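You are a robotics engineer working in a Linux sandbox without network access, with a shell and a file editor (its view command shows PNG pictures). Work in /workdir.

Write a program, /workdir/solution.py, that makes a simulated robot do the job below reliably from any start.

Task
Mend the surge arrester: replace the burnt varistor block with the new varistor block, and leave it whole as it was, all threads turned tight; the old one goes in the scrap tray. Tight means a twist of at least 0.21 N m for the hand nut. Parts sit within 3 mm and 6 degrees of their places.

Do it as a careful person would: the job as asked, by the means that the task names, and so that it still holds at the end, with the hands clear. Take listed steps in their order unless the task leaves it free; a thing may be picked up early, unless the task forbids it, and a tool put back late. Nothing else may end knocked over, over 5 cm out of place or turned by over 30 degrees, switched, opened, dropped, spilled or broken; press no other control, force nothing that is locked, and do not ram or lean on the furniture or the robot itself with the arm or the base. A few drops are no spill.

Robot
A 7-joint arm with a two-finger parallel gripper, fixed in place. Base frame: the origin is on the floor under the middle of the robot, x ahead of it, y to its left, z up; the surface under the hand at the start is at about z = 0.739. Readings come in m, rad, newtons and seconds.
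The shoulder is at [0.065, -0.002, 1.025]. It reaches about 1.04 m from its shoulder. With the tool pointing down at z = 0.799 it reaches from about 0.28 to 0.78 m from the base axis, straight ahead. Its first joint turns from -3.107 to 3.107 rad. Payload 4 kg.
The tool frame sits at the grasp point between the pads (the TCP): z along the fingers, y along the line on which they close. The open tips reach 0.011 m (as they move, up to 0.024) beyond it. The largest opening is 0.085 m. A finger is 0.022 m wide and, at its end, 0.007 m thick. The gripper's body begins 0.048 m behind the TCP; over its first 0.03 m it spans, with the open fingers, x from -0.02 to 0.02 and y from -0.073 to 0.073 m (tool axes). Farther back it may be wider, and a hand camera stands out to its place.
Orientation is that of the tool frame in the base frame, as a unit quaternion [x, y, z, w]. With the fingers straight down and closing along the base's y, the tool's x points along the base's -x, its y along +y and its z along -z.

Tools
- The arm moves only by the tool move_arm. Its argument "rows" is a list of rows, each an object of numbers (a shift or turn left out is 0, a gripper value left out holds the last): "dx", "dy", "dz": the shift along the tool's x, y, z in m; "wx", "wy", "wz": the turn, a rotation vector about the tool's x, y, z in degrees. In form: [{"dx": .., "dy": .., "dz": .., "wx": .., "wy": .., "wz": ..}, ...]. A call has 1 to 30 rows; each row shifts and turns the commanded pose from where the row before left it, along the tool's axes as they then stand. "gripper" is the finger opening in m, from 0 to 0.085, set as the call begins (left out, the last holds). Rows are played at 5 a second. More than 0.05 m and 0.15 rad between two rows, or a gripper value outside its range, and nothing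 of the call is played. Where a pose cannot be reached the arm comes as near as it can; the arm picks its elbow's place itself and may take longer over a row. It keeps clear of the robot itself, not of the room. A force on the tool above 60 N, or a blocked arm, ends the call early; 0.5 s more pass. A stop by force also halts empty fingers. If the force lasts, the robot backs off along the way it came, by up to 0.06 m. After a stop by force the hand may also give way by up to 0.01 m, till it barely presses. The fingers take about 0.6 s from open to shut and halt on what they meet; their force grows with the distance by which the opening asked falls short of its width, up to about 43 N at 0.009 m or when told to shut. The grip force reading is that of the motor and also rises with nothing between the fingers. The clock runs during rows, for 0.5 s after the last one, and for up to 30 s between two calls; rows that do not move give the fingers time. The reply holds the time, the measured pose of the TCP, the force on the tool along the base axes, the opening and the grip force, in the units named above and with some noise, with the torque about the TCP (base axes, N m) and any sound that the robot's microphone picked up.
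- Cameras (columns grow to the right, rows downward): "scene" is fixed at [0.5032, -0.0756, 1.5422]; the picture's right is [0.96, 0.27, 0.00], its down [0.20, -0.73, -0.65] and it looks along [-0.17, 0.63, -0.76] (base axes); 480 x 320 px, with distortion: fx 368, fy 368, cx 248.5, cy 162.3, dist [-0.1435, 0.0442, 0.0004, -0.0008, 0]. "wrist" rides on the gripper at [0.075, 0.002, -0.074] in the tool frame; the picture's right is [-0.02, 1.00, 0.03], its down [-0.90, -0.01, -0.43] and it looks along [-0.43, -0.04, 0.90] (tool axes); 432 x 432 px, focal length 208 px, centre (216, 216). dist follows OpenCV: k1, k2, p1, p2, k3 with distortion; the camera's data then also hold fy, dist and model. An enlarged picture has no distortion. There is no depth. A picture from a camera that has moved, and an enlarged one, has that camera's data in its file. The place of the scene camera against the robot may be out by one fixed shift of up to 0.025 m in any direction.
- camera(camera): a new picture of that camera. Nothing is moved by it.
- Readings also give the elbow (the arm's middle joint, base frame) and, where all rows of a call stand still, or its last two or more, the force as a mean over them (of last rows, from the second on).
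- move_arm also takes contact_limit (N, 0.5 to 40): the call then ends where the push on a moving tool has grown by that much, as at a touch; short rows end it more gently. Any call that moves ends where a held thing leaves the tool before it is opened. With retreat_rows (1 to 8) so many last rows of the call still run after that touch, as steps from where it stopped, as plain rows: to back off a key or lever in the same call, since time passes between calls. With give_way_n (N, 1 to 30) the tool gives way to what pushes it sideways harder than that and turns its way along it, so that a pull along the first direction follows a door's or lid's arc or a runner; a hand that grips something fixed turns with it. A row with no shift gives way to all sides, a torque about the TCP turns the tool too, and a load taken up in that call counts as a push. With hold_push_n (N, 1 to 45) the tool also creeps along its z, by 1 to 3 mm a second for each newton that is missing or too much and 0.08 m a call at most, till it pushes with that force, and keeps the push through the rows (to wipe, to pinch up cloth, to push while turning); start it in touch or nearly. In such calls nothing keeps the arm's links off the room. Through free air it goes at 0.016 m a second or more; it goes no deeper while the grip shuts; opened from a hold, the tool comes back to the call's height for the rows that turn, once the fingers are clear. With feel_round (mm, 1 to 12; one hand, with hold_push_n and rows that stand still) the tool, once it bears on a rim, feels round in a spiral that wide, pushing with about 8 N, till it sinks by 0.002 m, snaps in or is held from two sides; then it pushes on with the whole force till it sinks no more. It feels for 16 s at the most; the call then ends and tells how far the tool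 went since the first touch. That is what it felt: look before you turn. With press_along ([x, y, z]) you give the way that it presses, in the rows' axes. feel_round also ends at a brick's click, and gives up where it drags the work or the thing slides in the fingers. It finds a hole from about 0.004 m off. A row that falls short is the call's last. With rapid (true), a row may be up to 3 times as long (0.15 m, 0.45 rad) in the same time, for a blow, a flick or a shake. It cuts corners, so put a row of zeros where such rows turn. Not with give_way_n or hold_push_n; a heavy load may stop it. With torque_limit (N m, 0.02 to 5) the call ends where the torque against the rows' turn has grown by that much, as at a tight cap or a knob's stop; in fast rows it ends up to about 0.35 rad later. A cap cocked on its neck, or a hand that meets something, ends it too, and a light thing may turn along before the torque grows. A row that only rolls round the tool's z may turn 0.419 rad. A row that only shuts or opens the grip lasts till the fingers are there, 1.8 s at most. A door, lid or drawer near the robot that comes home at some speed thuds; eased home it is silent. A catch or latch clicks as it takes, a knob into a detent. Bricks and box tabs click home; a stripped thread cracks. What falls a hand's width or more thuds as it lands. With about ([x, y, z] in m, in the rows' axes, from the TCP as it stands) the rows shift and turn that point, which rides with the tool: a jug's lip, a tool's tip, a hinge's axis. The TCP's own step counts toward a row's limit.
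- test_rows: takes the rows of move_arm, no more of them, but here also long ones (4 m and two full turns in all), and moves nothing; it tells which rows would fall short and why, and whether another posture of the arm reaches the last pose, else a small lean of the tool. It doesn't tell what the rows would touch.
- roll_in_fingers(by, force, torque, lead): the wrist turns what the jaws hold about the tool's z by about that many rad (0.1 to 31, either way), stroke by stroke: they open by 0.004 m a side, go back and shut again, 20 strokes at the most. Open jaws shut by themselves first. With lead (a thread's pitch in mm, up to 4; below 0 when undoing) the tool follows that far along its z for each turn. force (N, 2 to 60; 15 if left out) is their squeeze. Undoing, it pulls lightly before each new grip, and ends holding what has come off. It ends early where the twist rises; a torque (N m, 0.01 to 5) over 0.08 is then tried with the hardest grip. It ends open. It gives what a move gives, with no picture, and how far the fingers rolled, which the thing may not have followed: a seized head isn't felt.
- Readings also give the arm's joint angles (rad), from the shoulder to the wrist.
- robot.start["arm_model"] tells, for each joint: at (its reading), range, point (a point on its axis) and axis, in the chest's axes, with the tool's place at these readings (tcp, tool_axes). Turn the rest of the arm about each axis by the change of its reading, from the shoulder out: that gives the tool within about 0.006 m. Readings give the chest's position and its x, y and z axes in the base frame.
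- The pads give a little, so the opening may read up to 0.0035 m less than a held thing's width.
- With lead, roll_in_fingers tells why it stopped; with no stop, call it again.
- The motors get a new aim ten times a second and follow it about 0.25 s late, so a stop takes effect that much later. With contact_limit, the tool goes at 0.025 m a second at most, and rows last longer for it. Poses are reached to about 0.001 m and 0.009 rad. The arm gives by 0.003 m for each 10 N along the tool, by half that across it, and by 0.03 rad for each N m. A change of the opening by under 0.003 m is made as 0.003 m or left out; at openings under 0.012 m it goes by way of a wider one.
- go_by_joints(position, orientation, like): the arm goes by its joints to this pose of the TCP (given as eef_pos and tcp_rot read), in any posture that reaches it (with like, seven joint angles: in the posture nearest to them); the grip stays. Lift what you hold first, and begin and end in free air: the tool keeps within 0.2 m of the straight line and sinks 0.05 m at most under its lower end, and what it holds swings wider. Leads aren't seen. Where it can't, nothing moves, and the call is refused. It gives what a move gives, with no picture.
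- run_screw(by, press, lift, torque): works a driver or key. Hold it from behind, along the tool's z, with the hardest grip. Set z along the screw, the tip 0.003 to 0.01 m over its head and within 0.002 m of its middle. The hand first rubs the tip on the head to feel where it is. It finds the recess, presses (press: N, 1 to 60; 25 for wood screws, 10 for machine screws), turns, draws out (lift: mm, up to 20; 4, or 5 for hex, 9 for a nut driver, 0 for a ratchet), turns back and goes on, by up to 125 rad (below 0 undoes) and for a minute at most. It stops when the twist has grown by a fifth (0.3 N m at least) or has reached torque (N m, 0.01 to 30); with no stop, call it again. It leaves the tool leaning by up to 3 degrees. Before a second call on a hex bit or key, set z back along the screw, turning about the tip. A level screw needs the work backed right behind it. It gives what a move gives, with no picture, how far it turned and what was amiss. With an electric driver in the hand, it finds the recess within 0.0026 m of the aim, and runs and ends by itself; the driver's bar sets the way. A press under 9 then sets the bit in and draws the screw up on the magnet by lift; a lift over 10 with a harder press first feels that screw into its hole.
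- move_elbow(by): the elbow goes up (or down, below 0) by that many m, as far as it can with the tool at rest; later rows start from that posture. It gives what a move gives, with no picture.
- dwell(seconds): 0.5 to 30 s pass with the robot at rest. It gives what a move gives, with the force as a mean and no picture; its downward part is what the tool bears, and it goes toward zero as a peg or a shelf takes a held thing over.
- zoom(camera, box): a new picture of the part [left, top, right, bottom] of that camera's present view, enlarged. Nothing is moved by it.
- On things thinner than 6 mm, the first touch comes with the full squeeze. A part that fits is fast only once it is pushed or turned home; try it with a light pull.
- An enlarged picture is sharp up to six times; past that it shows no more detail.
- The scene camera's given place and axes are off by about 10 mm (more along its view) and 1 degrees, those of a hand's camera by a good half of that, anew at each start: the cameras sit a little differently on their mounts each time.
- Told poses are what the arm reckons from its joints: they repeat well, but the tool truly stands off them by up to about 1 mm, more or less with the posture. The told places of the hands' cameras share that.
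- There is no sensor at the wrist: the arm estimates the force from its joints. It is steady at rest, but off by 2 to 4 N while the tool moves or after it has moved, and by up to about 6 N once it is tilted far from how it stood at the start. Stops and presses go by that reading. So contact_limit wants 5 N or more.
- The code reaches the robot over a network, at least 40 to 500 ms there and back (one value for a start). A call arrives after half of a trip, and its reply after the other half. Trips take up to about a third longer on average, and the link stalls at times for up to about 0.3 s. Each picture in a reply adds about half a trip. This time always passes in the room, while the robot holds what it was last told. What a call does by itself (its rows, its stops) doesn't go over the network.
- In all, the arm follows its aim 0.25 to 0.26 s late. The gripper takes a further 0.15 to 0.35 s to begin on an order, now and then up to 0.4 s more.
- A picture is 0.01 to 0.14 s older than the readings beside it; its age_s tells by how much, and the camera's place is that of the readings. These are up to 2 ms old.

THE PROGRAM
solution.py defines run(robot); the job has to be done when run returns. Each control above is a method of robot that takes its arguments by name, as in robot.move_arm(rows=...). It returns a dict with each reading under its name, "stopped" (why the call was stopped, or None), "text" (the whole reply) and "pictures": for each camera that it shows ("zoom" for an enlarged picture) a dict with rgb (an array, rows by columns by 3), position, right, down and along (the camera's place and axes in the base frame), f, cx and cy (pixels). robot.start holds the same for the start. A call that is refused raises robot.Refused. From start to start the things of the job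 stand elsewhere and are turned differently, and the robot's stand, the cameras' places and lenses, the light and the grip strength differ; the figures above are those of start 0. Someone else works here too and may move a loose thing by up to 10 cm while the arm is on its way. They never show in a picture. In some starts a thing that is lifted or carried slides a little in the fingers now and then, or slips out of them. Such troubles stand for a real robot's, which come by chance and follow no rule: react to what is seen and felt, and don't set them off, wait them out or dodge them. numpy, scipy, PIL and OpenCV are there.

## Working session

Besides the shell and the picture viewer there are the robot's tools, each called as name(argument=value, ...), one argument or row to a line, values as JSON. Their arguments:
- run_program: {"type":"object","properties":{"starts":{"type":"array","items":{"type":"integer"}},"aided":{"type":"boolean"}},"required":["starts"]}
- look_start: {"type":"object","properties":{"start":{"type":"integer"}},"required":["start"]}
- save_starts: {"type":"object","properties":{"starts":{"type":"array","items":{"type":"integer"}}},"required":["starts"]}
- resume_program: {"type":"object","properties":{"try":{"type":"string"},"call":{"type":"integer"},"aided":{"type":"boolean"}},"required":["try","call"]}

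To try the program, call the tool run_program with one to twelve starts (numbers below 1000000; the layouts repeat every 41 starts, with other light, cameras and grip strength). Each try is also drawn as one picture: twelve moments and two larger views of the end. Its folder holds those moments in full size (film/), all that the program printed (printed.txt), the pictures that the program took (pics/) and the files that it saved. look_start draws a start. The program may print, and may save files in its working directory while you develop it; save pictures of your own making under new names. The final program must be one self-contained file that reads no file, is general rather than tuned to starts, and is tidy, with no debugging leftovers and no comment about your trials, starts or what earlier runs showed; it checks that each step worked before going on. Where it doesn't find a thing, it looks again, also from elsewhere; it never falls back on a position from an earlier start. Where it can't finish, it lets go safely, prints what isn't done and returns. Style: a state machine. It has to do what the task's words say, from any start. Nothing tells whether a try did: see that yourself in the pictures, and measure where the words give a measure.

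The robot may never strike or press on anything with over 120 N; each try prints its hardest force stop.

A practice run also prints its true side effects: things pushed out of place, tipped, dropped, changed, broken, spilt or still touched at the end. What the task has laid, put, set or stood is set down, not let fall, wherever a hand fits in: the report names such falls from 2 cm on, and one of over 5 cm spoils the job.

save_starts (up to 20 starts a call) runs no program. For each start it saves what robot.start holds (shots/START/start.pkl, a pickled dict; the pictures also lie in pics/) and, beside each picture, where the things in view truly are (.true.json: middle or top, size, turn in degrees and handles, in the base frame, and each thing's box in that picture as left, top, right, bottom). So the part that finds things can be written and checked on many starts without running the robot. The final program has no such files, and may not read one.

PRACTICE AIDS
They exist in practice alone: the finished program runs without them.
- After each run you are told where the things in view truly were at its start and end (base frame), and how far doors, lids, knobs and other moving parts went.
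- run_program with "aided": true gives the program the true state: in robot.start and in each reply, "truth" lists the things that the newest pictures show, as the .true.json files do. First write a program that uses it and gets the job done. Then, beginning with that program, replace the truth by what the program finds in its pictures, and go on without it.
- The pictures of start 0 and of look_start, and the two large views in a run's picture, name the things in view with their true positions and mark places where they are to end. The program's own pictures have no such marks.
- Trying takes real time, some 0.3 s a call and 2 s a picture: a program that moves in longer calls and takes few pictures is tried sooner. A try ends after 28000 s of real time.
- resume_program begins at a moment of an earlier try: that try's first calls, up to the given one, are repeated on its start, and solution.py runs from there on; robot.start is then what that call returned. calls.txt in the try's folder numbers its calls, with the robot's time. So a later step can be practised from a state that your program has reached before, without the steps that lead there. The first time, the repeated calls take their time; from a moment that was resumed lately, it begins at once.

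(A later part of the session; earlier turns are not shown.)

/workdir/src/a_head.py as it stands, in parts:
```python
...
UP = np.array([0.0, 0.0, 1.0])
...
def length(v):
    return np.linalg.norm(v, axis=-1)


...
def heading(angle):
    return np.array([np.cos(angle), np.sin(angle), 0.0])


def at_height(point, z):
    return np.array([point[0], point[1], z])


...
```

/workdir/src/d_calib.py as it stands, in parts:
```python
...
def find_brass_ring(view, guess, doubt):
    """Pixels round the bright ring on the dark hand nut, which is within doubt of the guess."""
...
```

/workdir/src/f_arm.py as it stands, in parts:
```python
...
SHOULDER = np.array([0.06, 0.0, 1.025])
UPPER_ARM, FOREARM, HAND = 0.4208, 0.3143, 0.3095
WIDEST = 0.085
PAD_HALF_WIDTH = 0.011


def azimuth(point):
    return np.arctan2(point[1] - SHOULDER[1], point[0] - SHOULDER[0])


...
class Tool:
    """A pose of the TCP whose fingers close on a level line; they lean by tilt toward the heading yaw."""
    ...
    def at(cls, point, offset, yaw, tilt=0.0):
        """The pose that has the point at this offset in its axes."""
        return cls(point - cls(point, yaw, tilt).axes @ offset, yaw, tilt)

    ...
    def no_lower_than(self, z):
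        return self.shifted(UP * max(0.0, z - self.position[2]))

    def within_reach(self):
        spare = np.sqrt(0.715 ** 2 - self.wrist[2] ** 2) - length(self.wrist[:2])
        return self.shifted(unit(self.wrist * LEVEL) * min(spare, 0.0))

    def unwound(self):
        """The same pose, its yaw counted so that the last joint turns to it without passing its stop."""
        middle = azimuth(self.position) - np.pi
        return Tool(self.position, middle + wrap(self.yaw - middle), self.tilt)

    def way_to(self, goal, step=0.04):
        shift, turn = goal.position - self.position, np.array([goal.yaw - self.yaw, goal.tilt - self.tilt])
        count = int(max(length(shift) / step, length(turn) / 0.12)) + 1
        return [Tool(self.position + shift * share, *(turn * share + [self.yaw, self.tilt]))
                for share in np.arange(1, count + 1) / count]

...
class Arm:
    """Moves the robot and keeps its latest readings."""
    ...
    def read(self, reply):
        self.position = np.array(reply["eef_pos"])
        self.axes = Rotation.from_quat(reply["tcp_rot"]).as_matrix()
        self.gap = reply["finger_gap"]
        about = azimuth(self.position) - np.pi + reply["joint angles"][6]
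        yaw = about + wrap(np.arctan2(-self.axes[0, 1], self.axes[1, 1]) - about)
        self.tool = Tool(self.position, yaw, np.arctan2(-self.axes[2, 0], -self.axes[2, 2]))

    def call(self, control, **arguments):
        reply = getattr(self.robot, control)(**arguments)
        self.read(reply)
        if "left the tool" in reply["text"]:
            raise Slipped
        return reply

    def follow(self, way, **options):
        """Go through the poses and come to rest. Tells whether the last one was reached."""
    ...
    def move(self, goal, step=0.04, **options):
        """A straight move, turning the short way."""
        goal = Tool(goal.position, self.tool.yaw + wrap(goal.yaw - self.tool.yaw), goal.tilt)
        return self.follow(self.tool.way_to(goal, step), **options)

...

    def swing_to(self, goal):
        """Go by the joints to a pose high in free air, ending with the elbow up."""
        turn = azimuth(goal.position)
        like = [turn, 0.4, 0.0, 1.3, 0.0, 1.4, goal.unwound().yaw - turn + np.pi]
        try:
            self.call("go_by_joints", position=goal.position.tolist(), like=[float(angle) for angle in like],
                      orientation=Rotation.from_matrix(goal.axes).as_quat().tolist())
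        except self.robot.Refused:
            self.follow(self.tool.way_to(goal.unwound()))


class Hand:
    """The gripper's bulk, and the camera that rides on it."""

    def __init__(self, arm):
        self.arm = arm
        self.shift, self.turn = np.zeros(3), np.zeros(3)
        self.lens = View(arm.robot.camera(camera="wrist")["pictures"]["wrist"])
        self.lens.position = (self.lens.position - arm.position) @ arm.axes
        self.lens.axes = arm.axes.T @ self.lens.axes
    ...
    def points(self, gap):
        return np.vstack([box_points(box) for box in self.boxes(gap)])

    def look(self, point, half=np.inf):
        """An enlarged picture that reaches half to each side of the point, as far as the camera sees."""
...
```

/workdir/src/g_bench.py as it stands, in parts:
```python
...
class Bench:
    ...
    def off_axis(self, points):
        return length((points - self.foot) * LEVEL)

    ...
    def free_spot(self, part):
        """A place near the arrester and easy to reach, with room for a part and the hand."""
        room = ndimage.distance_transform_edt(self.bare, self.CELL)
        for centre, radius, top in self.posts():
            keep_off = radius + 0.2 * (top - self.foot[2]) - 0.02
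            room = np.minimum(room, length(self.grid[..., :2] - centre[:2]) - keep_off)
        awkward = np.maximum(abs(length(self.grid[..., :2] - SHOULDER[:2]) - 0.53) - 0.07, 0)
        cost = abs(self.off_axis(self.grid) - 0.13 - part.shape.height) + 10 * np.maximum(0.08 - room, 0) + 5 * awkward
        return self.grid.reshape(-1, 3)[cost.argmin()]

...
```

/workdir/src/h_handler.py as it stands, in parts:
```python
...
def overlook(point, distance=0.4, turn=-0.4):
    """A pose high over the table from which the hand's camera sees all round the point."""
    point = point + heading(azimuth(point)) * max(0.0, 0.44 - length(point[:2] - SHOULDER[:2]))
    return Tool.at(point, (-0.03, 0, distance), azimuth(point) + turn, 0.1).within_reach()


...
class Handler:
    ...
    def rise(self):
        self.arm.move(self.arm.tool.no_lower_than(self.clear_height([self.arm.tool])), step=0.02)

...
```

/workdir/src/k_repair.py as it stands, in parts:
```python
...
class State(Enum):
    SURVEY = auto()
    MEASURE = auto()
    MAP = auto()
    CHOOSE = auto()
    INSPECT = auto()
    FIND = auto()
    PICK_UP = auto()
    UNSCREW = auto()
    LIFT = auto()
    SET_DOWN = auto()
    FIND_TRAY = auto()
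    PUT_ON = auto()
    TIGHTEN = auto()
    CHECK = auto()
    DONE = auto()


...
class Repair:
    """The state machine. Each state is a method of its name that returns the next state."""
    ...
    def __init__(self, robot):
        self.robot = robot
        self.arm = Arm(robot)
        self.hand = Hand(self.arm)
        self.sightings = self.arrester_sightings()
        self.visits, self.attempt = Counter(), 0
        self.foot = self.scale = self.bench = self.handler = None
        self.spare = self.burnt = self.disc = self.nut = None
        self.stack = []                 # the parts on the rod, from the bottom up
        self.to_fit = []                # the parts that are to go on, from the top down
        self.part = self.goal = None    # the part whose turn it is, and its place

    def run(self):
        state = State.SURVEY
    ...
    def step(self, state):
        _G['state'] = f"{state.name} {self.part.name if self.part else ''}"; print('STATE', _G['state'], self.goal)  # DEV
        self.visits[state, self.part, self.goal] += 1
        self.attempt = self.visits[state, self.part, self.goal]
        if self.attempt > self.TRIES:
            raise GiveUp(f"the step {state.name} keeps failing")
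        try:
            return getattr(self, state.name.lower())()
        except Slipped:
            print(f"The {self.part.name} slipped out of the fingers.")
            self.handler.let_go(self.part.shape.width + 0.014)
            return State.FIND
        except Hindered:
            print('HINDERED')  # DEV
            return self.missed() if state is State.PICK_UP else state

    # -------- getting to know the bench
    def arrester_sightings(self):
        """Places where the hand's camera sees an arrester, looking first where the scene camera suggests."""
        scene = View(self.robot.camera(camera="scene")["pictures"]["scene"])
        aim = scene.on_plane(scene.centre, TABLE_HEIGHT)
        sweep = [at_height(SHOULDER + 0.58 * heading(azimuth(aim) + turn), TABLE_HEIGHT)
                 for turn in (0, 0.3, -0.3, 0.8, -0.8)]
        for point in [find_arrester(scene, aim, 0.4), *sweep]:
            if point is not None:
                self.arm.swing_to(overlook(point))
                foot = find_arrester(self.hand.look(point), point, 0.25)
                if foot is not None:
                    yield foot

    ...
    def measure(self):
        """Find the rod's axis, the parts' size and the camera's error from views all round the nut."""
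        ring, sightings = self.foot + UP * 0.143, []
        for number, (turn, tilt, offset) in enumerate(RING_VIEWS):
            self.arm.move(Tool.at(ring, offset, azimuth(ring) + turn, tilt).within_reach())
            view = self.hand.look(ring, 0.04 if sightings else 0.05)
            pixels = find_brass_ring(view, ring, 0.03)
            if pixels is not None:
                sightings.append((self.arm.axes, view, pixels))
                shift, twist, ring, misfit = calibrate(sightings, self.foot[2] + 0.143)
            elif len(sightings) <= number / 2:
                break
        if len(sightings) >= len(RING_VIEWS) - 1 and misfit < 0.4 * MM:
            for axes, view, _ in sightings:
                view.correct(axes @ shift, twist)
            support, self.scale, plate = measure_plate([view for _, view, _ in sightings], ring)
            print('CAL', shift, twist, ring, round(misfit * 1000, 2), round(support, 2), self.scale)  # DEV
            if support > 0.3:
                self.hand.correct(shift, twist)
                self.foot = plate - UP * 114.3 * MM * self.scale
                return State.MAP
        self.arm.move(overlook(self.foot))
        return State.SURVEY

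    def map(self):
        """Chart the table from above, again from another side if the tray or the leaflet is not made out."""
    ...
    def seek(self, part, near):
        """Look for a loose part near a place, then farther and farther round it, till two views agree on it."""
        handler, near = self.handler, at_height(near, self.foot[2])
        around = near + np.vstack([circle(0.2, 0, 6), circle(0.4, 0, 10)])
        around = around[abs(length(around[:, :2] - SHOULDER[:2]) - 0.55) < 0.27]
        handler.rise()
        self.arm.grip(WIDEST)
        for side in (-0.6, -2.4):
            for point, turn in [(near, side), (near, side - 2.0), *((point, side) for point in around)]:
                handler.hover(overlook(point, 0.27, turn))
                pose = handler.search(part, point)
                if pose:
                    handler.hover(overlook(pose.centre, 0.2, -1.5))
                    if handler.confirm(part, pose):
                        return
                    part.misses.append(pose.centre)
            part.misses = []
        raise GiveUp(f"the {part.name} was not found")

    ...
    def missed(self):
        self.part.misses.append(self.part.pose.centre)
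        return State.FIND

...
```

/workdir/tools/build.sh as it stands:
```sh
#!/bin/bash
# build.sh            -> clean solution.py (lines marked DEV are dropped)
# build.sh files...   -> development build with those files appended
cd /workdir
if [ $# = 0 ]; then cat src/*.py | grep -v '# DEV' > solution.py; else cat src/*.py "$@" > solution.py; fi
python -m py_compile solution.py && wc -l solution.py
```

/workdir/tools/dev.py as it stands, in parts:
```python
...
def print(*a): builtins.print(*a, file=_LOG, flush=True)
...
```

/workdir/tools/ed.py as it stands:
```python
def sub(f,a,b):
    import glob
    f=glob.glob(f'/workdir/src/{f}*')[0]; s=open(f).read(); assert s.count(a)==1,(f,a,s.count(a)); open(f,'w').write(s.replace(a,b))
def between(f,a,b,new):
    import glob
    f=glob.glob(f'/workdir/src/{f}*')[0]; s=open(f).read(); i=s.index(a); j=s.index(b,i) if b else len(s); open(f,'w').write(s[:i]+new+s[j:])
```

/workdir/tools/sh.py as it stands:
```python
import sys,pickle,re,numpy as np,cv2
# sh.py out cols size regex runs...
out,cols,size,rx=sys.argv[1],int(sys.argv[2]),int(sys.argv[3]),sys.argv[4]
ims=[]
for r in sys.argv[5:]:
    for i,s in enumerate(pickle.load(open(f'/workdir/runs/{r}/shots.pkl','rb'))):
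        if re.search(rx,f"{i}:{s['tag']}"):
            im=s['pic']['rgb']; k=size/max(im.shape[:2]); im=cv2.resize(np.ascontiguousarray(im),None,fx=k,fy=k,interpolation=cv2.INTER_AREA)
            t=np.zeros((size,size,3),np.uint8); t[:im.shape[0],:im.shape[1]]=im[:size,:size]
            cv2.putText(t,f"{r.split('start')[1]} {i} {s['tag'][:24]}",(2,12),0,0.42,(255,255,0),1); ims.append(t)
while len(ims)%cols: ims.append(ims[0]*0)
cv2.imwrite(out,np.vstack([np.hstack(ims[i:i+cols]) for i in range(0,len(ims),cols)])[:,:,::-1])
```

View /workdir/v/a.png

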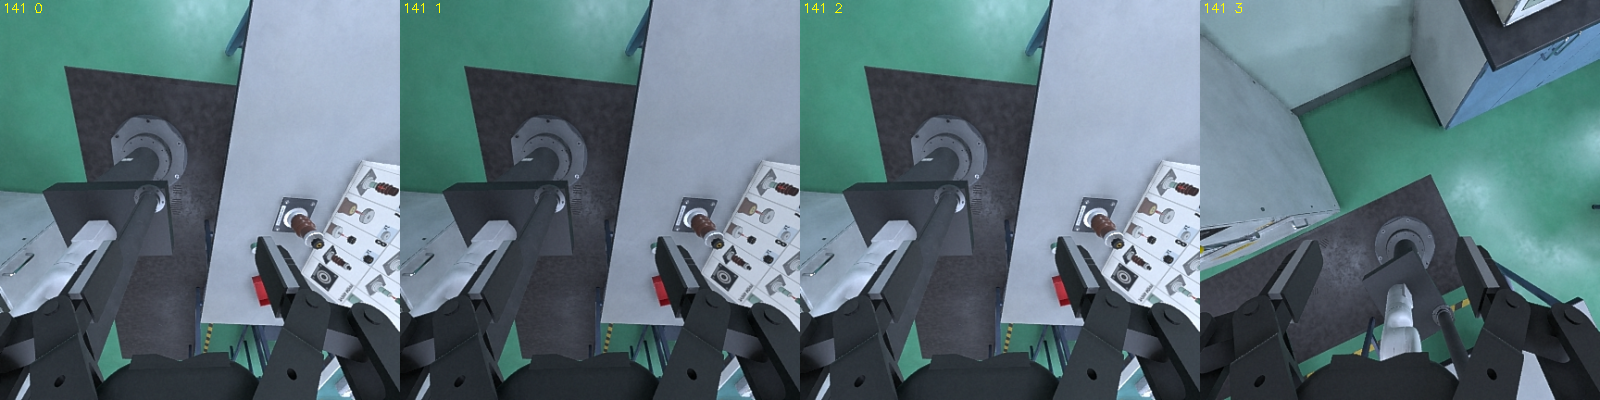

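```bash
cd /workdir && cat > tools/x_mast.py <<'P'

def _run(robot):
    arm = Arm(robot); hand = Hand(arm)
    def test(way):
        rows, position, axes = [], arm.position, arm.axes
        for pose in way:
            shift = (pose.position - position) @ axes
            turn = np.degrees(Rotation.from_matrix(axes.T @ pose.axes).as_rotvec())
            rows.append(dict(zip(("dx", "dy", "dz", "wx", "wy", "wz"), map(float, [*shift, *turn]))))
            position, axes = pose.position, pose.axes
        o = robot.r.test_rows(rows=rows); print(list(o.keys())[:6], o['text'][:330].replace('\n', ' / ')); return o['text']
    s = arm.tool; a = azimuth(s.position)
    for r, z in ((0.35, 1.2), (0.33, 1.28), (0.3, 1.35), (0.4, 1.3)):
        print(r, z)
        test([Tool(at_height(SHOULDER + r * heading(b), z), s.yaw + b - a) for b in np.linspace(a, 1.3, 8)])
    def planar(q1, q2, q4, q6):
        a = np.cumsum([q2, q4, q6]); L = np.array([UPPER_ARM, FOREARM, HAND])
        return Tool(SHOULDER + heading(q1) * (L @ np.sin(a)) + UP * (L @ np.cos(a)), q1 - np.pi, a[2] - np.pi)
    def go(q1, q2, q4, q6):
        g = planar(q1, q2, q4, q6); print('GO', q1, q2, q4, q6, g.position)
        try: arm.call("go_by_joints", position=g.position.tolist(), like=[q1, q2, 0., q4, 0., q6, 0.], orientation=Rotation.from_matrix(g.axes).as_quat().tolist())
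        except robot.Refused: pass
    go(2.8, 0.0, 0.7, 1.9); hand.look(SHOULDER)
    go(2.8, -0.1, 0.5, 1.0); hand.look(SHOULDER)
    go(1.2, -0.1, 0.5, 1.0); hand.look(SHOULDER)
    go(1.2, 0.0, 0.7, 1.9); hand.look(SHOULDER)
    go(1.2, 0.4, 1.3, 1.4)
    for q1 in (1.4, 1.5, 1.6, 1.7): go(q1, 0.5, 1.1, 1.5)
P
tools/build.sh tools/dev.py tools/x_mast.py
```

```text
1521 solution.py
```

run_program(
  starts=[141],
  aided=true,
)

```text
start 141: the program ran to its end; ended at 24 s after 18 calls; force stops 0; side effects: none; picture: runs/019_start141/film.png
truly, at the start (base frame, m): varistor block middle [0.139, 0.501, 0.745], turned 67.0 degrees; porcelain housing middle [0.018, 0.609, 0.802], turned -6.0 degrees; end plate middle [0.018, 0.609, 0.847], turned -6.0 degrees; hand nut middle [0.018, 0.609, 0.864], turned 88.0 degrees; scrap tray top [0.346, 0.585, 0.737], turned 18.0 degrees
truly, at the end (base frame, m): varistor block middle [0.139, 0.501, 0.745], turned 67.0 degrees; porcelain housing middle [0.018, 0.609, 0.802], turned -6.0 degrees; end plate middle [0.018, 0.609, 0.847], turned -6.0 degrees; hand nut middle [0.018, 0.609, 0.864], turned 88.0 degrees; scrap tray top [0.346, 0.585, 0.737], turned 18.0 degrees; leaflet middle [0.074, 0.82, 0.87], turned -9.0 degrees
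```

```bash
cd /workdir && sed 's/ F \[.*\] g / /' runs/018_start141/log.txt | cut -c1-420; rm -f v/a.png; python tools/sh.py v/a.png 4 400 '.' 018_start141
```

```text
sed: can't read runs/018_start141/log.txt: No such file or directory
Traceback (most recent call last):
  File "/workdir/tools/sh.py", line 6, in <module>
    for i,s in enumerate(pickle.load(open(f'/workdir/runs/{r}/shots.pkl','rb'))):
                                     ~~~~^^^^^^^^^^^^^^^^^^^^^^^^^^^^^^^^^^^^^
FileNotFoundError: [Errno 2] No such file or directory: '/workdir/runs/018_start141/shots.pkl'
```

View /workdir/v/a.png

```text
The path /workdir/v/a.png does not exist. Please provide a valid path.
```

```bash
cd /workdir && sed 's/ F \[.*\] g / /' runs/019_start141/log.txt | cut -c1-420; rm -f v/a.png; python tools/sh.py v/a.png 4 400 '.' 019_start141
```

```text
0.35 1.2
['stopped', 'text', 'would fall short', 'truth', 'pictures'] would fall short: row 1, 2, 3, 4, 5, 6, 7, 8 (row 1: the arm would meet the robot's body; short by 0.041 m and 0.0 rad; another posture of the arm reaches the last pose)
0.33 1.28
['stopped', 'text', 'would fall short', 'truth', 'pictures'] would fall short: row 1, 2, 3, 4, 5, 6, 7, 8 (row 1: the arm would meet the robot's body; short by 0.117 m and 0.0 rad; another posture of the arm reaches the last pose)
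0.3 1.35
['stopped', 'text', 'would fall short', 'truth', 'pictures'] would fall short: row 1, 2, 3, 4, 5, 6, 7, 8 (row 1: the arm would meet the robot's body; short by 0.186 m and 0.0 rad; no clear posture reaches the last pose from here; it does with the tool turned by [0.262, -0.052, 0.0] rad about the base axes)
0.4 1.3
['stopped', 'text', 'would fall short', 'truth', 'pictures'] would fall short: row 1, 2, 3, 4, 5, 6, 7, 8 (row 1: the arm would meet the robot's body; short by 0.076 m and 0.0 rad; no clear posture reaches the last pose from here; it does with the tool turned by [0.227, 0.14, 0.0] rad about the base axes)
GO 2.8 0.0 0.7 1.9 [-0.2811  0.1213  1.421 ]
  2 go_by_joints 0  t 4.5 p [-0.2809, 0.121, 1.4209] 0.0853 q [2.68, 0.0, -0.12, 0.69, -0.0, 1.91, 0.0]  
  3 pic 0 inf
GO 2.8 -0.1 0.5 1.0 [-0.3031  0.1291  1.7858]
  4 go_by_joints 0  t 8.2 p [-0.3035, 0.1297, 1.786] 0.0853 q [2.63, -0.1, -0.08, 0.49, -0.1, 1.0, 0.04]  
  5 pic 1 inf
GO 1.2 -0.1 0.5 1.0 [0.1996 0.3592 1.7858]
  6 go_by_joints 0  t 13.1 p [0.2, 0.3593, 1.7854] 0.0853 q [1.25, -0.1, 0.03, 0.51, 0.02, 0.99, -0.01]  
  7 pic 2 inf
GO 1.2 0.0 0.7 1.9 [0.1912 0.3374 1.421 ]
  8 go_by_joints 0  t 16.8 p [0.1913, 0.3371, 1.4209] 0.0853 q [1.17, -0.0, -0.02, 0.7, -0.01, 1.9, 0.01]  
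  9 pic 3 inf
GO 1.2 0.4 1.3 1.4 [0.237  0.4552 1.0629]
  10 go_by_joints 0  t 19.4 p [0.2367, 0.4553, 1.062] 0.0853 q [1.18, 0.4, -0.03, 1.3, 0.01, 1.4, -0.01]  
GO 1.4 0.5 1.1 1.5 [0.1499 0.5211 1.0759]
  11 go_by_joints 0  t 20.9 p [0.1499, 0.5217, 1.0755] 0.0853 q [1.38, 0.5, -0.03, 1.1, 0.01, 1.5, -0.0]  
GO 1.5 0.5 1.1 1.5 [0.0974 0.5275 1.0759]
  12 go_by_joints 0  t 22.0 p [0.0974, 0.5277, 1.0757] 0.0853 q [1.48, 0.5, -0.02, 1.1, 0.01, 1.5, -0.0]  
GO 1.6 0.5 1.1 1.5 [0.0446 0.5286 1.0759]
  13 go_by_joints 0  t 23.1 p [0.0445, 0.5289, 1.0761] 0.0853 q [1.57, 0.51, -0.06, 1.09, 0.04, 1.51, -0.02]  
GO 1.7 0.5 1.1 1.5 [-0.0081  0.5244  1.0759]
  14 go_by_joints 0  t 24.3 p [-0.0085, 0.5246, 1.0755] 0.0853 q [1.68, 0.5, -0.03, 1.09, 0.02, 1.5, -0.01]  
CPU 0
```

View /workdir/v/a.png

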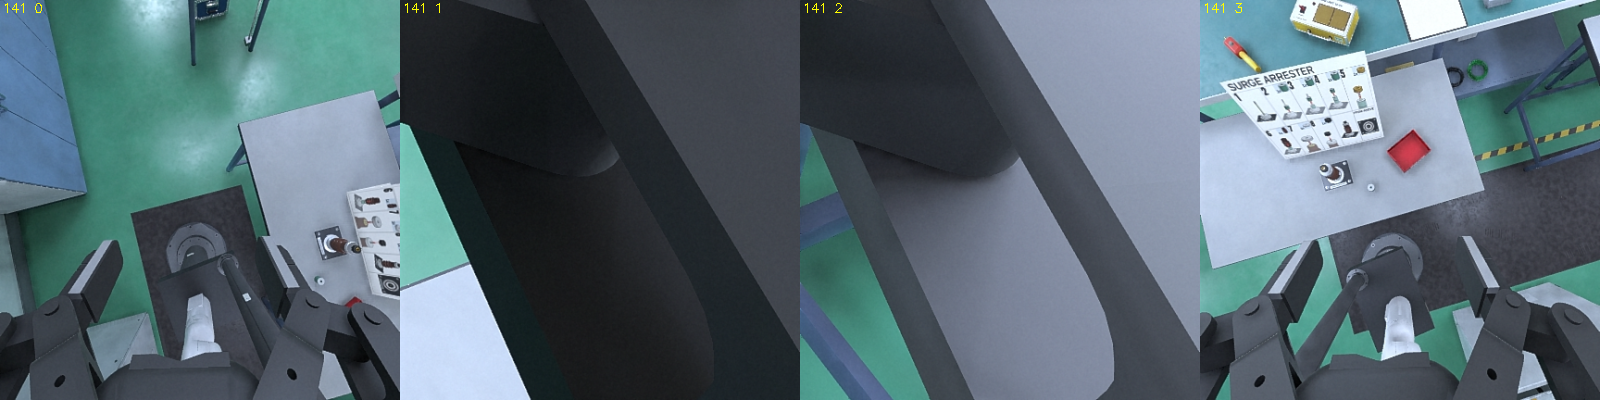

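```bash
cd /workdir && for f in runs/01[1-6]*/log.txt; do awk -v f=$f '/^STATE/{s=$2} /out of reach/{print f, s}' $f; done | sort | uniq -c; python - <<'P'
import sys; sys.path.insert(0,'tools')
from ed import *
sub('f',"WIDEST = 0.085\n","MAST = 2.16     # the heading, from the shoulder, of the mast on the robot's stand\nWIDEST = 0.085\n")
sub('f',"""        self.gap = reply["finger_gap"]
        about = azimuth(self.position) - np.pi + reply["joint angles"][6]
""","""        self.gap, self.joints = reply["finger_gap"], reply["joint angles"]
        about = azimuth(self.position) - np.pi + self.joints[6]
""")
between('f',"    def swing_to(self, goal):","class Hand:",'''    def swing(self, goal, like):
        """Go by the joints to the goal, in a posture like the given one. Tells whether there is such a way."""
        try:
            self.call("go_by_joints", position=goal.position.tolist(), like=[float(angle) for angle in like],
                      orientation=Rotation.from_matrix(goal.axes).as_quat().tolist())
        except self.robot.Refused:
            return False
        return True

    def pass_the_mast(self):
        """From behind the mast, stretch up, turn past it, and come down before it."""
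        bent, upright = (0.0, 0.7, 1.9), (-0.1, 0.5, 1.0)
        for turn, bends in ((MAST + 0.65, bent), (MAST + 0.65, upright), (MAST - 0.95, upright), (MAST - 0.95, bent)):
            out, up = np.array([np.sin(np.cumsum(bends)), np.cos(np.cumsum(bends))]) @ [UPPER_ARM, FOREARM, HAND]
            tool = Tool(SHOULDER + out * heading(turn) + up * UP, turn - np.pi, sum(bends) - np.pi)
            self.swing(tool, [turn, bends[0], 0, bends[1], 0, bends[2], 0])

    def swing_to(self, goal):
        """Go to a pose high in free air, ending with the elbow up if that can be done."""
        turn = azimuth(goal.position)
        if not self.swing(goal, [turn, 0.4, 0.0, 1.3, 0.0, 1.4, goal.unwound().yaw - turn + np.pi]):
            if self.joints[0] > MAST:
                self.pass_the_mast()
            self.follow(self.tool.way_to(goal.unwound()))


''')
sub('g',"""        cost = abs(self.off_axis(self.grid) - 0.13""","""        awkward += 0.5 * np.maximum(azimuth(self.grid) - MAST + 0.5, 0)
        cost = abs(self.off_axis(self.grid) - 0.13""")
sub('f',"""def azimuth(point):
    return np.arctan2(point[1] - SHOULDER[1], point[0] - SHOULDER[0])
""","""def azimuth(points):
    return np.arctan2(points[..., 1] - SHOULDER[1], points[..., 0] - SHOULDER[0])
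""")
sub('k',"""        around = around[abs(length(around[:, :2] - SHOULDER[:2]) - 0.55) < 0.27]
""","""        around = around[(abs(length(around[:, :2] - SHOULDER[:2]) - 0.55) < 0.27) & (azimuth(around) < MAST - 0.15)]
""")
sub('k',"""            return self.missed() if state is State.PICK_UP else state
""","""            self.hindered = self.missed() if state is State.PICK_UP else state
            return State.WITHDRAW

    def withdraw(self):
        \"\"\"Go up and take an easy posture before trying again.\"\"\"
        self.handler.rise()
        self.arm.move(self.arm.tool.no_lower_than(self.foot[2] + 0.35).within_reach())
        self.arm.swing_to(overlook(self.foot))
        return self.hindered
""")
sub('k',"    CHECK = auto()\n","    CHECK = auto()\n    WITHDRAW = auto()\n")
sub('k',"        self.part = self.goal = None    # the part whose turn it is, and its place\n","        self.part = self.goal = None    # the part whose turn it is, and its place\n        self.hindered = None            # the state to go on with after a withdrawal\n")
sub('k',"""            self.arm.move(Tool.at(ring, offset, azimuth(ring) + turn, tilt).within_reach())
            view = self.hand.look(ring, 0.04 if sightings else 0.05)
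            pixels = find_brass_ring(view, ring, 0.03)
            if pixels is not None:
""","""            arrived = self.arm.move(Tool.at(ring, offset, azimuth(ring) + turn, tilt).within_reach())
            view = self.hand.look(ring, 0.04 if sightings else 0.05)
            pixels = find_brass_ring(view, ring, 0.03)
            if arrived and pixels is not None:
""")
sub('k',"""                 for turn in (0, 0.3, -0.3, 0.8, -0.8)]
""","""                 for turn in (0, 0.3, -0.3, 0.8, -0.8) if azimuth(aim) + turn < MAST - 0.15]
""")
P
cat > tools/x_map.py <<'P'

Repair.choose = lambda self: State.DONE
P
tools/build.sh tools/dev.py tools/x_map.py
```

```text
     24 runs/016_start141/log.txt MAP
      9 runs/016_start141/log.txt MEASURE
      1 runs/016_start141/log.txt SURVEY
1522 solution.py
```

run_program(
  starts=[141,166,182,248,305,346],
  aided=true,
)

```text
start 141: the program ran to its end; ended at 75 s after 37 calls; force stops 0; side effects: none; picture: runs/020_start141/film.png
truly, at the start (base frame, m): varistor block middle [0.139, 0.501, 0.745], turned 67.0 degrees; porcelain housing middle [0.018, 0.609, 0.802], turned -6.0 degrees; end plate middle [0.018, 0.609, 0.847], turned -6.0 degrees; hand nut middle [0.018, 0.609, 0.864], turned 88.0 degrees; scrap tray top [0.346, 0.585, 0.737], turned 18.0 degrees
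truly, at the end (base frame, m): varistor block middle [0.139, 0.501, 0.745], turned 67.0 degrees; porcelain housing middle [0.018, 0.609, 0.802], turned -6.0 degrees; end plate middle [0.018, 0.609, 0.847], turned -6.0 degrees; hand nut middle [0.018, 0.609, 0.864], turned 88.0 degrees; scrap tray top [0.346, 0.585, 0.737], turned 18.0 degrees; leaflet middle [0.074, 0.82, 0.87], turned -9.0 degrees; scrap tray middle [0.346, 0.585, 0.748], turned 18.0 degrees

start 166: the program ran to its end; ended at 62 s after 32 calls; force stops 0; side effects: none; picture: runs/020_start166/film.png
truly, at the start (base frame, m): varistor block middle [0.255, 0.396, 0.742], turned -95.0 degrees; porcelain housing middle [0.165, 0.585, 0.8], turned -34.0 degrees; end plate middle [0.165, 0.585, 0.847], turned -34.0 degrees; hand nut middle [0.165, 0.585, 0.864], turned 88.0 degrees; scrap tray top [0.343, 0.492, 0.735], turned -70.0 degrees
truly, at the end (base frame, m): varistor block middle [0.255, 0.396, 0.742], turned -95.0 degrees; porcelain housing middle [0.165, 0.585, 0.8], turned -34.0 degrees; end plate middle [0.165, 0.585, 0.847], turned -34.0 degrees; hand nut middle [0.165, 0.585, 0.864], turned 88.0 degrees; scrap tray top [0.343, 0.492, 0.735], turned -70.0 degrees; scrap tray middle [0.343, 0.492, 0.747], turned -70.0 degrees; leaflet middle [0.352, 0.783, 0.854], turned -30.0 degrees

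start 182: the program ran to its end; ended at 60 s after 32 calls; force stops 0; side effects: none; picture: runs/020_start182/film.png
truly, at the start (base frame, m): varistor block middle [0.139, 0.501, 0.745], turned 67.0 degrees; porcelain housing middle [0.018, 0.609, 0.802], turned -6.0 degrees; end plate middle [0.018, 0.609, 0.847], turned -6.0 degrees; hand nut middle [0.018, 0.609, 0.864], turned 88.0 degrees; scrap tray top [0.346, 0.585, 0.737], turned 18.0 degrees
truly, at the end (base frame, m): varistor block middle [0.139, 0.501, 0.745], turned 67.0 degrees; porcelain housing middle [0.018, 0.609, 0.802], turned -6.0 degrees; end plate middle [0.018, 0.609, 0.847], turned -6.0 degrees; hand nut middle [0.018, 0.609, 0.864], turned 88.0 degrees; scrap tray top [0.346, 0.585, 0.737], turned 18.0 degrees; leaflet middle [0.074, 0.82, 0.87], turned -9.0 degrees; scrap tray middle [0.346, 0.585, 0.748], turned 18.0 degrees

start 248: the program ran to its end; ended at 63 s after 32 calls; force stops 0; side effects: none; picture: runs/020_start248/film.png
truly, at the start (base frame, m): varistor block middle [0.255, 0.396, 0.742], turned -95.0 degrees; porcelain housing middle [0.165, 0.585, 0.8], turned -34.0 degrees; end plate middle [0.165, 0.585, 0.847], turned -34.0 degrees; hand nut middle [0.165, 0.585, 0.864], turned 88.0 degrees; scrap tray top [0.343, 0.492, 0.735], turned -70.0 degrees
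truly, at the end (base frame, m): varistor block middle [0.255, 0.396, 0.742], turned -95.0 degrees; porcelain housing middle [0.165, 0.585, 0.8], turned -34.0 degrees; end plate middle [0.165, 0.585, 0.847], turned -34.0 degrees; hand nut middle [0.165, 0.585, 0.864], turned 88.0 degrees; scrap tray top [0.343, 0.492, 0.735], turned -70.0 degrees; scrap tray middle [0.343, 0.492, 0.747], turned -70.0 degrees; leaflet middle [0.352, 0.783, 0.854], turned -30.0 degrees

start 305: the program ran to its end; ended at 69 s after 32 calls; force stops 0; side effects: none; picture: runs/020_start305/film.png
truly, at the start (base frame, m): varistor block middle [0.139, 0.501, 0.745], turned 67.0 degrees; porcelain housing middle [0.018, 0.609, 0.802], turned -6.0 degrees; end plate middle [0.018, 0.609, 0.847], turned -6.0 degrees; hand nut middle [0.018, 0.609, 0.864], turned 88.0 degrees; scrap tray top [0.346, 0.585, 0.737], turned 18.0 degrees
truly, at the end (base frame, m): varistor block middle [0.139, 0.501, 0.745], turned 67.0 degrees; porcelain housing middle [0.018, 0.609, 0.802], turned -6.0 degrees; end plate middle [0.018, 0.609, 0.847], turned -6.0 degrees; hand nut middle [0.018, 0.609, 0.864], turned 88.0 degrees; scrap tray top [0.346, 0.585, 0.737], turned 18.0 degrees; leaflet middle [0.074, 0.82, 0.87], turned -9.0 degrees; scrap tray middle [0.346, 0.585, 0.748], turned 18.0 degrees

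start 346: the program ran to its end; ended at 55 s after 33 calls; force stops 0; side effects: none; picture: runs/020_start346/film.png
truly, at the start (base frame, m): varistor block middle [0.139, 0.501, 0.745], turned 67.0 degrees; porcelain housing middle [0.018, 0.609, 0.802], turned -6.0 degrees; end plate middle [0.018, 0.609, 0.847], turned -6.0 degrees; hand nut middle [0.018, 0.609, 0.864], turned 88.0 degrees; scrap tray top [0.346, 0.585, 0.737], turned 18.0 degrees
truly, at the end (base frame, m): varistor block middle [0.139, 0.501, 0.745], turned 67.0 degrees; porcelain housing middle [0.018, 0.609, 0.802], turned -6.0 degrees; end plate middle [0.018, 0.609, 0.847], turned -6.0 degrees; hand nut middle [0.018, 0.609, 0.864], turned 88.0 degrees; scrap tray top [0.346, 0.585, 0.737], turned 18.0 degrees; leaflet middle [0.074, 0.82, 0.87], turned -9.0 degrees; scrap tray middle [0.346, 0.585, 0.748], turned 18.0 degrees
```

```bash
cd /workdir && for d in runs/020*; do echo $d; grep -E "REFUSED|out of reach|^CAL|mended|Stopped|confirm|HINDERED" $d/log.txt | cut -c1-130; sed -n '3,4p' $d/log.txt | grep -o ' q \[.*\]' | cut -c1-60; done; grep -B6 -A12 "STATE FIND " runs/016_start130/log.txt | grep -v "move_arm" | cut -c1-170 | head -30
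```

```text
runs/020_start141
  REFUSED go_by_joints it found no way there; nothing moved
  REFUSED go_by_joints it found no way there; nothing moved
  REFUSED go_by_joints it found no way there; nothing moved
CAL [ 0.0014  0.0023 -0.0003] [-0.0077  0.0037  0.0022] [0.0175 0.6086 0.8732] 0.19 0.56 0.9999999999999968
    confirm new varistor block [ 0.438  -0.7628 -0.0005] 0.57 0.72
The arrester is mended, its nut is tight, and the burnt block is in the scrap tray.
runs/020_start166
CAL [ 0.0064 -0.0001  0.0032] [ 0.0097 -0.0006 -0.0101] [0.1647 0.5853 0.8729] 0.13 0.58 1.0199999999999965
    confirm new varistor block [-0.5226 -0.4557 -0.001 ] 0.6 0.73
The arrester is mended, its nut is tight, and the burnt block is in the scrap tray.
 q [1.4, 0.49, -0.05, 0.93, 0.07, 1.64, 2.66]
runs/020_start182
CAL [ 0.0018  0.001  -0.0018] [-0.0131 -0.012   0.0115] [0.0184 0.6087 0.8734] 0.14 0.55 1.0024999999999968
    confirm new varistor block [ 0.3    -0.4487 -0.004 ] 0.55 0.57
The arrester is mended, its nut is tight, and the burnt block is in the scrap tray.
 q [1.57, 0.53, -0.41, 0.9, 0.26, 1.66, 2.55]
runs/020_start248
CAL [-0.0001 -0.0008  0.0032] [-0.0064  0.0117 -0.0037] [0.166  0.584  0.8735] 0.17 0.56 1.0199999999999965
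    confirm new varistor block [ 0.3397 -0.1029  0.0006] 0.49 0.56
The arrester is mended, its nut is tight, and the burnt block is in the scrap tray.
 q [1.5, 0.54, -0.07, 0.85, 0.09, 1.66, 2.65]
runs/020_start305
CAL [-0.0002  0.0027  0.0018] [ 0.003  -0.0023 -0.0092] [0.0184 0.6089 0.8738] 0.2 0.57 1.0024999999999968
    confirm new varistor block [ 0.168  -0.3079 -0.0003] 0.58 0.73
The arrester is mended, its nut is tight, and the burnt block is in the scrap tray.
 q [1.68, 0.59, -0.04, 0.77, 0.07, 1.7, 2.66]
runs/020_start346
  REFUSED go_by_joints it found no way there; nothing moved
CAL [-0.0002  0.0051  0.003 ] [-0.0082  0.0039  0.005 ] [0.0182 0.6093 0.8736] 0.17 0.59 0.9999999999999968
    confirm new varistor block [-0.5176 -0.8266 -0.0021] 0.65 0.73
The arrester is mended, its nut is tight, and the burnt block is in the scrap tray.
 q [1.35, 0.73, -1.18, 0.85, 0.78, 1.81, 2.29]
STATE PICK_UP sound varistor block Place.ROD
    grasp Stance(tool=Tool(position=array([0.0114, 0.5877, 0.7637]), yaw=np.float64(0.6061756365100328), tilt=np.float64(0.0)), gap=np.float64(0.05298399999999985), cost=
  183 pic 55 0.03849199999999992
    confirm sound varistor block [-1.7715 -0.1744 -0.0002] 0.0 0.0
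STATE FIND sound varistor block Place.ROD
  187 pic 56 0.15
    rough 0.72 Pose(centre=array([0.0134, 0.5117, 0.7507]), axis=array([0., 0., 1.]))
  188 pic 57 0.03849199999999992
    examine [0.67 0.67 0.   0.   0.  ] [0.55 0.55 0.27 0.2  0.21] Pose(centre=array([0.0136, 0.5117, 0.7469]), axis=array([ 0.004 , -0.0001,  1.    ]))
  190 pic 58 0.03849199999999992
    confirm sound varistor block [ 0.5786 -0.4819  0.001 ] 0.62 0.68
STATE PICK_UP sound varistor block Place.ROD
    grasp Stance(tool=Tool(position=array([0.0137, 0.5109, 0.7637]), yaw=np.float64(0.6139361254524578), tilt=np.float64(0.0)), gap=np.float64(0.05298399999999985), cost=
```

```bash
cd /workdir && head -12 runs/020_start141/log.txt | sed 's/ F \[.*\] g / /' | cut -c1-200; grep -o ' q \[.*\]' runs/020_start346/log.txt | head -14 | cut -c1-50 | paste - -
```

```text
STATE SURVEY  None
  2 move_arm 1 {'gripper': 0.085} t 1.1 p [-0.2217, 0.3037, 1.148] 0.0853 q [2.4, 0.24, 0.12, 1.25, -0.03, 1.65, 0.86]  
  REFUSED go_by_joints it found no way there; nothing moved
  REFUSED go_by_joints it found no way there; nothing moved
  REFUSED go_by_joints it found no way there; nothing moved
  4 go_by_joints 0  t 14.4 p [0.1961, 0.3608, 1.7853] 0.0853 q [1.23, -0.09, 0.02, 0.48, -0.01, 1.01, 0.01]  
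  5 go_by_joints 0  t 17.9 p [0.1878, 0.339, 1.4207] 0.0853 q [1.16, -0.0, -0.05, 0.7, -0.0, 1.89, 0.0]  
  6 move_arm 29  t 24.4 p [-0.0169, 0.5183, 1.1352] 0.0853 q [1.44, 0.52, -0.61, 0.96, 0.35, 1.66, 2.47]  
  7 pic 0 inf
STATE MEASURE  None
  8 move_arm 11  t 27.7 p [0.0785, 0.6128, 0.9459] 0.0853 q [1.41, 0.83, -0.31, 0.94, 0.22, 1.4, 1.55]  
  9 pic 1 0.05
 q [1.3, 0.35, -1.05, 1.39, 0.31, 1.57, 0.82]	 q [1.35, 0.73, -1.18, 0.85, 0.78, 1.81, 2.29]
 q [1.2, 0.95, -0.9, 0.94, 0.69, 1.51, 1.31]	 q [1.64, 0.98, -0.7, 0.97, 0.96, 1.61, 0.98]
 q [1.02, 1.1, -1.09, 0.98, 0.48, 1.39, 1.42]	 q [1.41, 0.87, -0.53, 1.06, 0.42, 1.3, -0.2]
 q [1.33, 0.95, -0.78, 1.02, 0.62, 1.38, 0.8]	 q [1.27, 1.01, -0.98, 1.01, 0.78, 1.45, 1.92]
 q [1.14, 0.97, -1.03, 1.01, 0.79, 1.51, 2.03]	 q [1.5, 1.14, -0.93, 0.44, 0.83, 1.71, 2.12]
 q [1.33, 0.78, -1.0, 1.08, 0.83, 1.52, 1.81]	 q [1.29, 0.71, -1.14, 0.88, 0.74, 1.78, 2.29]
 q [1.29, 0.71, -1.14, 0.88, 0.74, 1.78, 2.29]	 q [1.29, 0.71, -1.14, 0.88, 0.74, 1.78, 2.29]
```

```bash
cd /workdir && python - <<'P'
import sys; sys.path.insert(0,'tools')
from ed import *
between('f',"    def pass_the_mast(self):","class Hand:",'''    def clear_the_mast(self):
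        """Come to a plain posture in front of the mast; from behind it, by stretching up and turning past it."""
        bent, upright = (0.0, 0.7, 1.9), (-0.1, 0.5, 1.0)
        behind, before = MAST + 0.65, MAST - 0.95
        if self.joints[0] > MAST:
            stops = [(behind, bent), (behind, upright), (before, upright), (before, bent)]
        else:
            stops = [(min(before, azimuth(self.position)), bent)]
        self.move(Tool(at_height(SHOULDER + 0.42 * heading(stops[0][0]), self.position[2]), self.tool.yaw))
        for turn, bends in stops:
            out, up = np.array([np.sin(np.cumsum(bends)), np.cos(np.cumsum(bends))]) @ [UPPER_ARM, FOREARM, HAND]
            tool = Tool(SHOULDER + out * heading(turn) + up * UP, turn - np.pi, sum(bends) - np.pi)
            self.swing(tool, [turn, bends[0], 0, bends[1], 0, bends[2], 0])

    def swing_to(self, goal):
        """Go to a pose high in free air, ending with the elbow up if that can be done."""
        turn = azimuth(goal.position)
        like = [turn, 0.4, 0.0, 1.3, 0.0, 1.4, goal.unwound().yaw - turn + np.pi]
        if not self.swing(goal, like):
            self.clear_the_mast()
            if not self.swing(goal, like):
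                self.follow(self.tool.way_to(goal.unwound()))


''')
P
tools/build.sh tools/dev.py
```

```text
1527 solution.py
```

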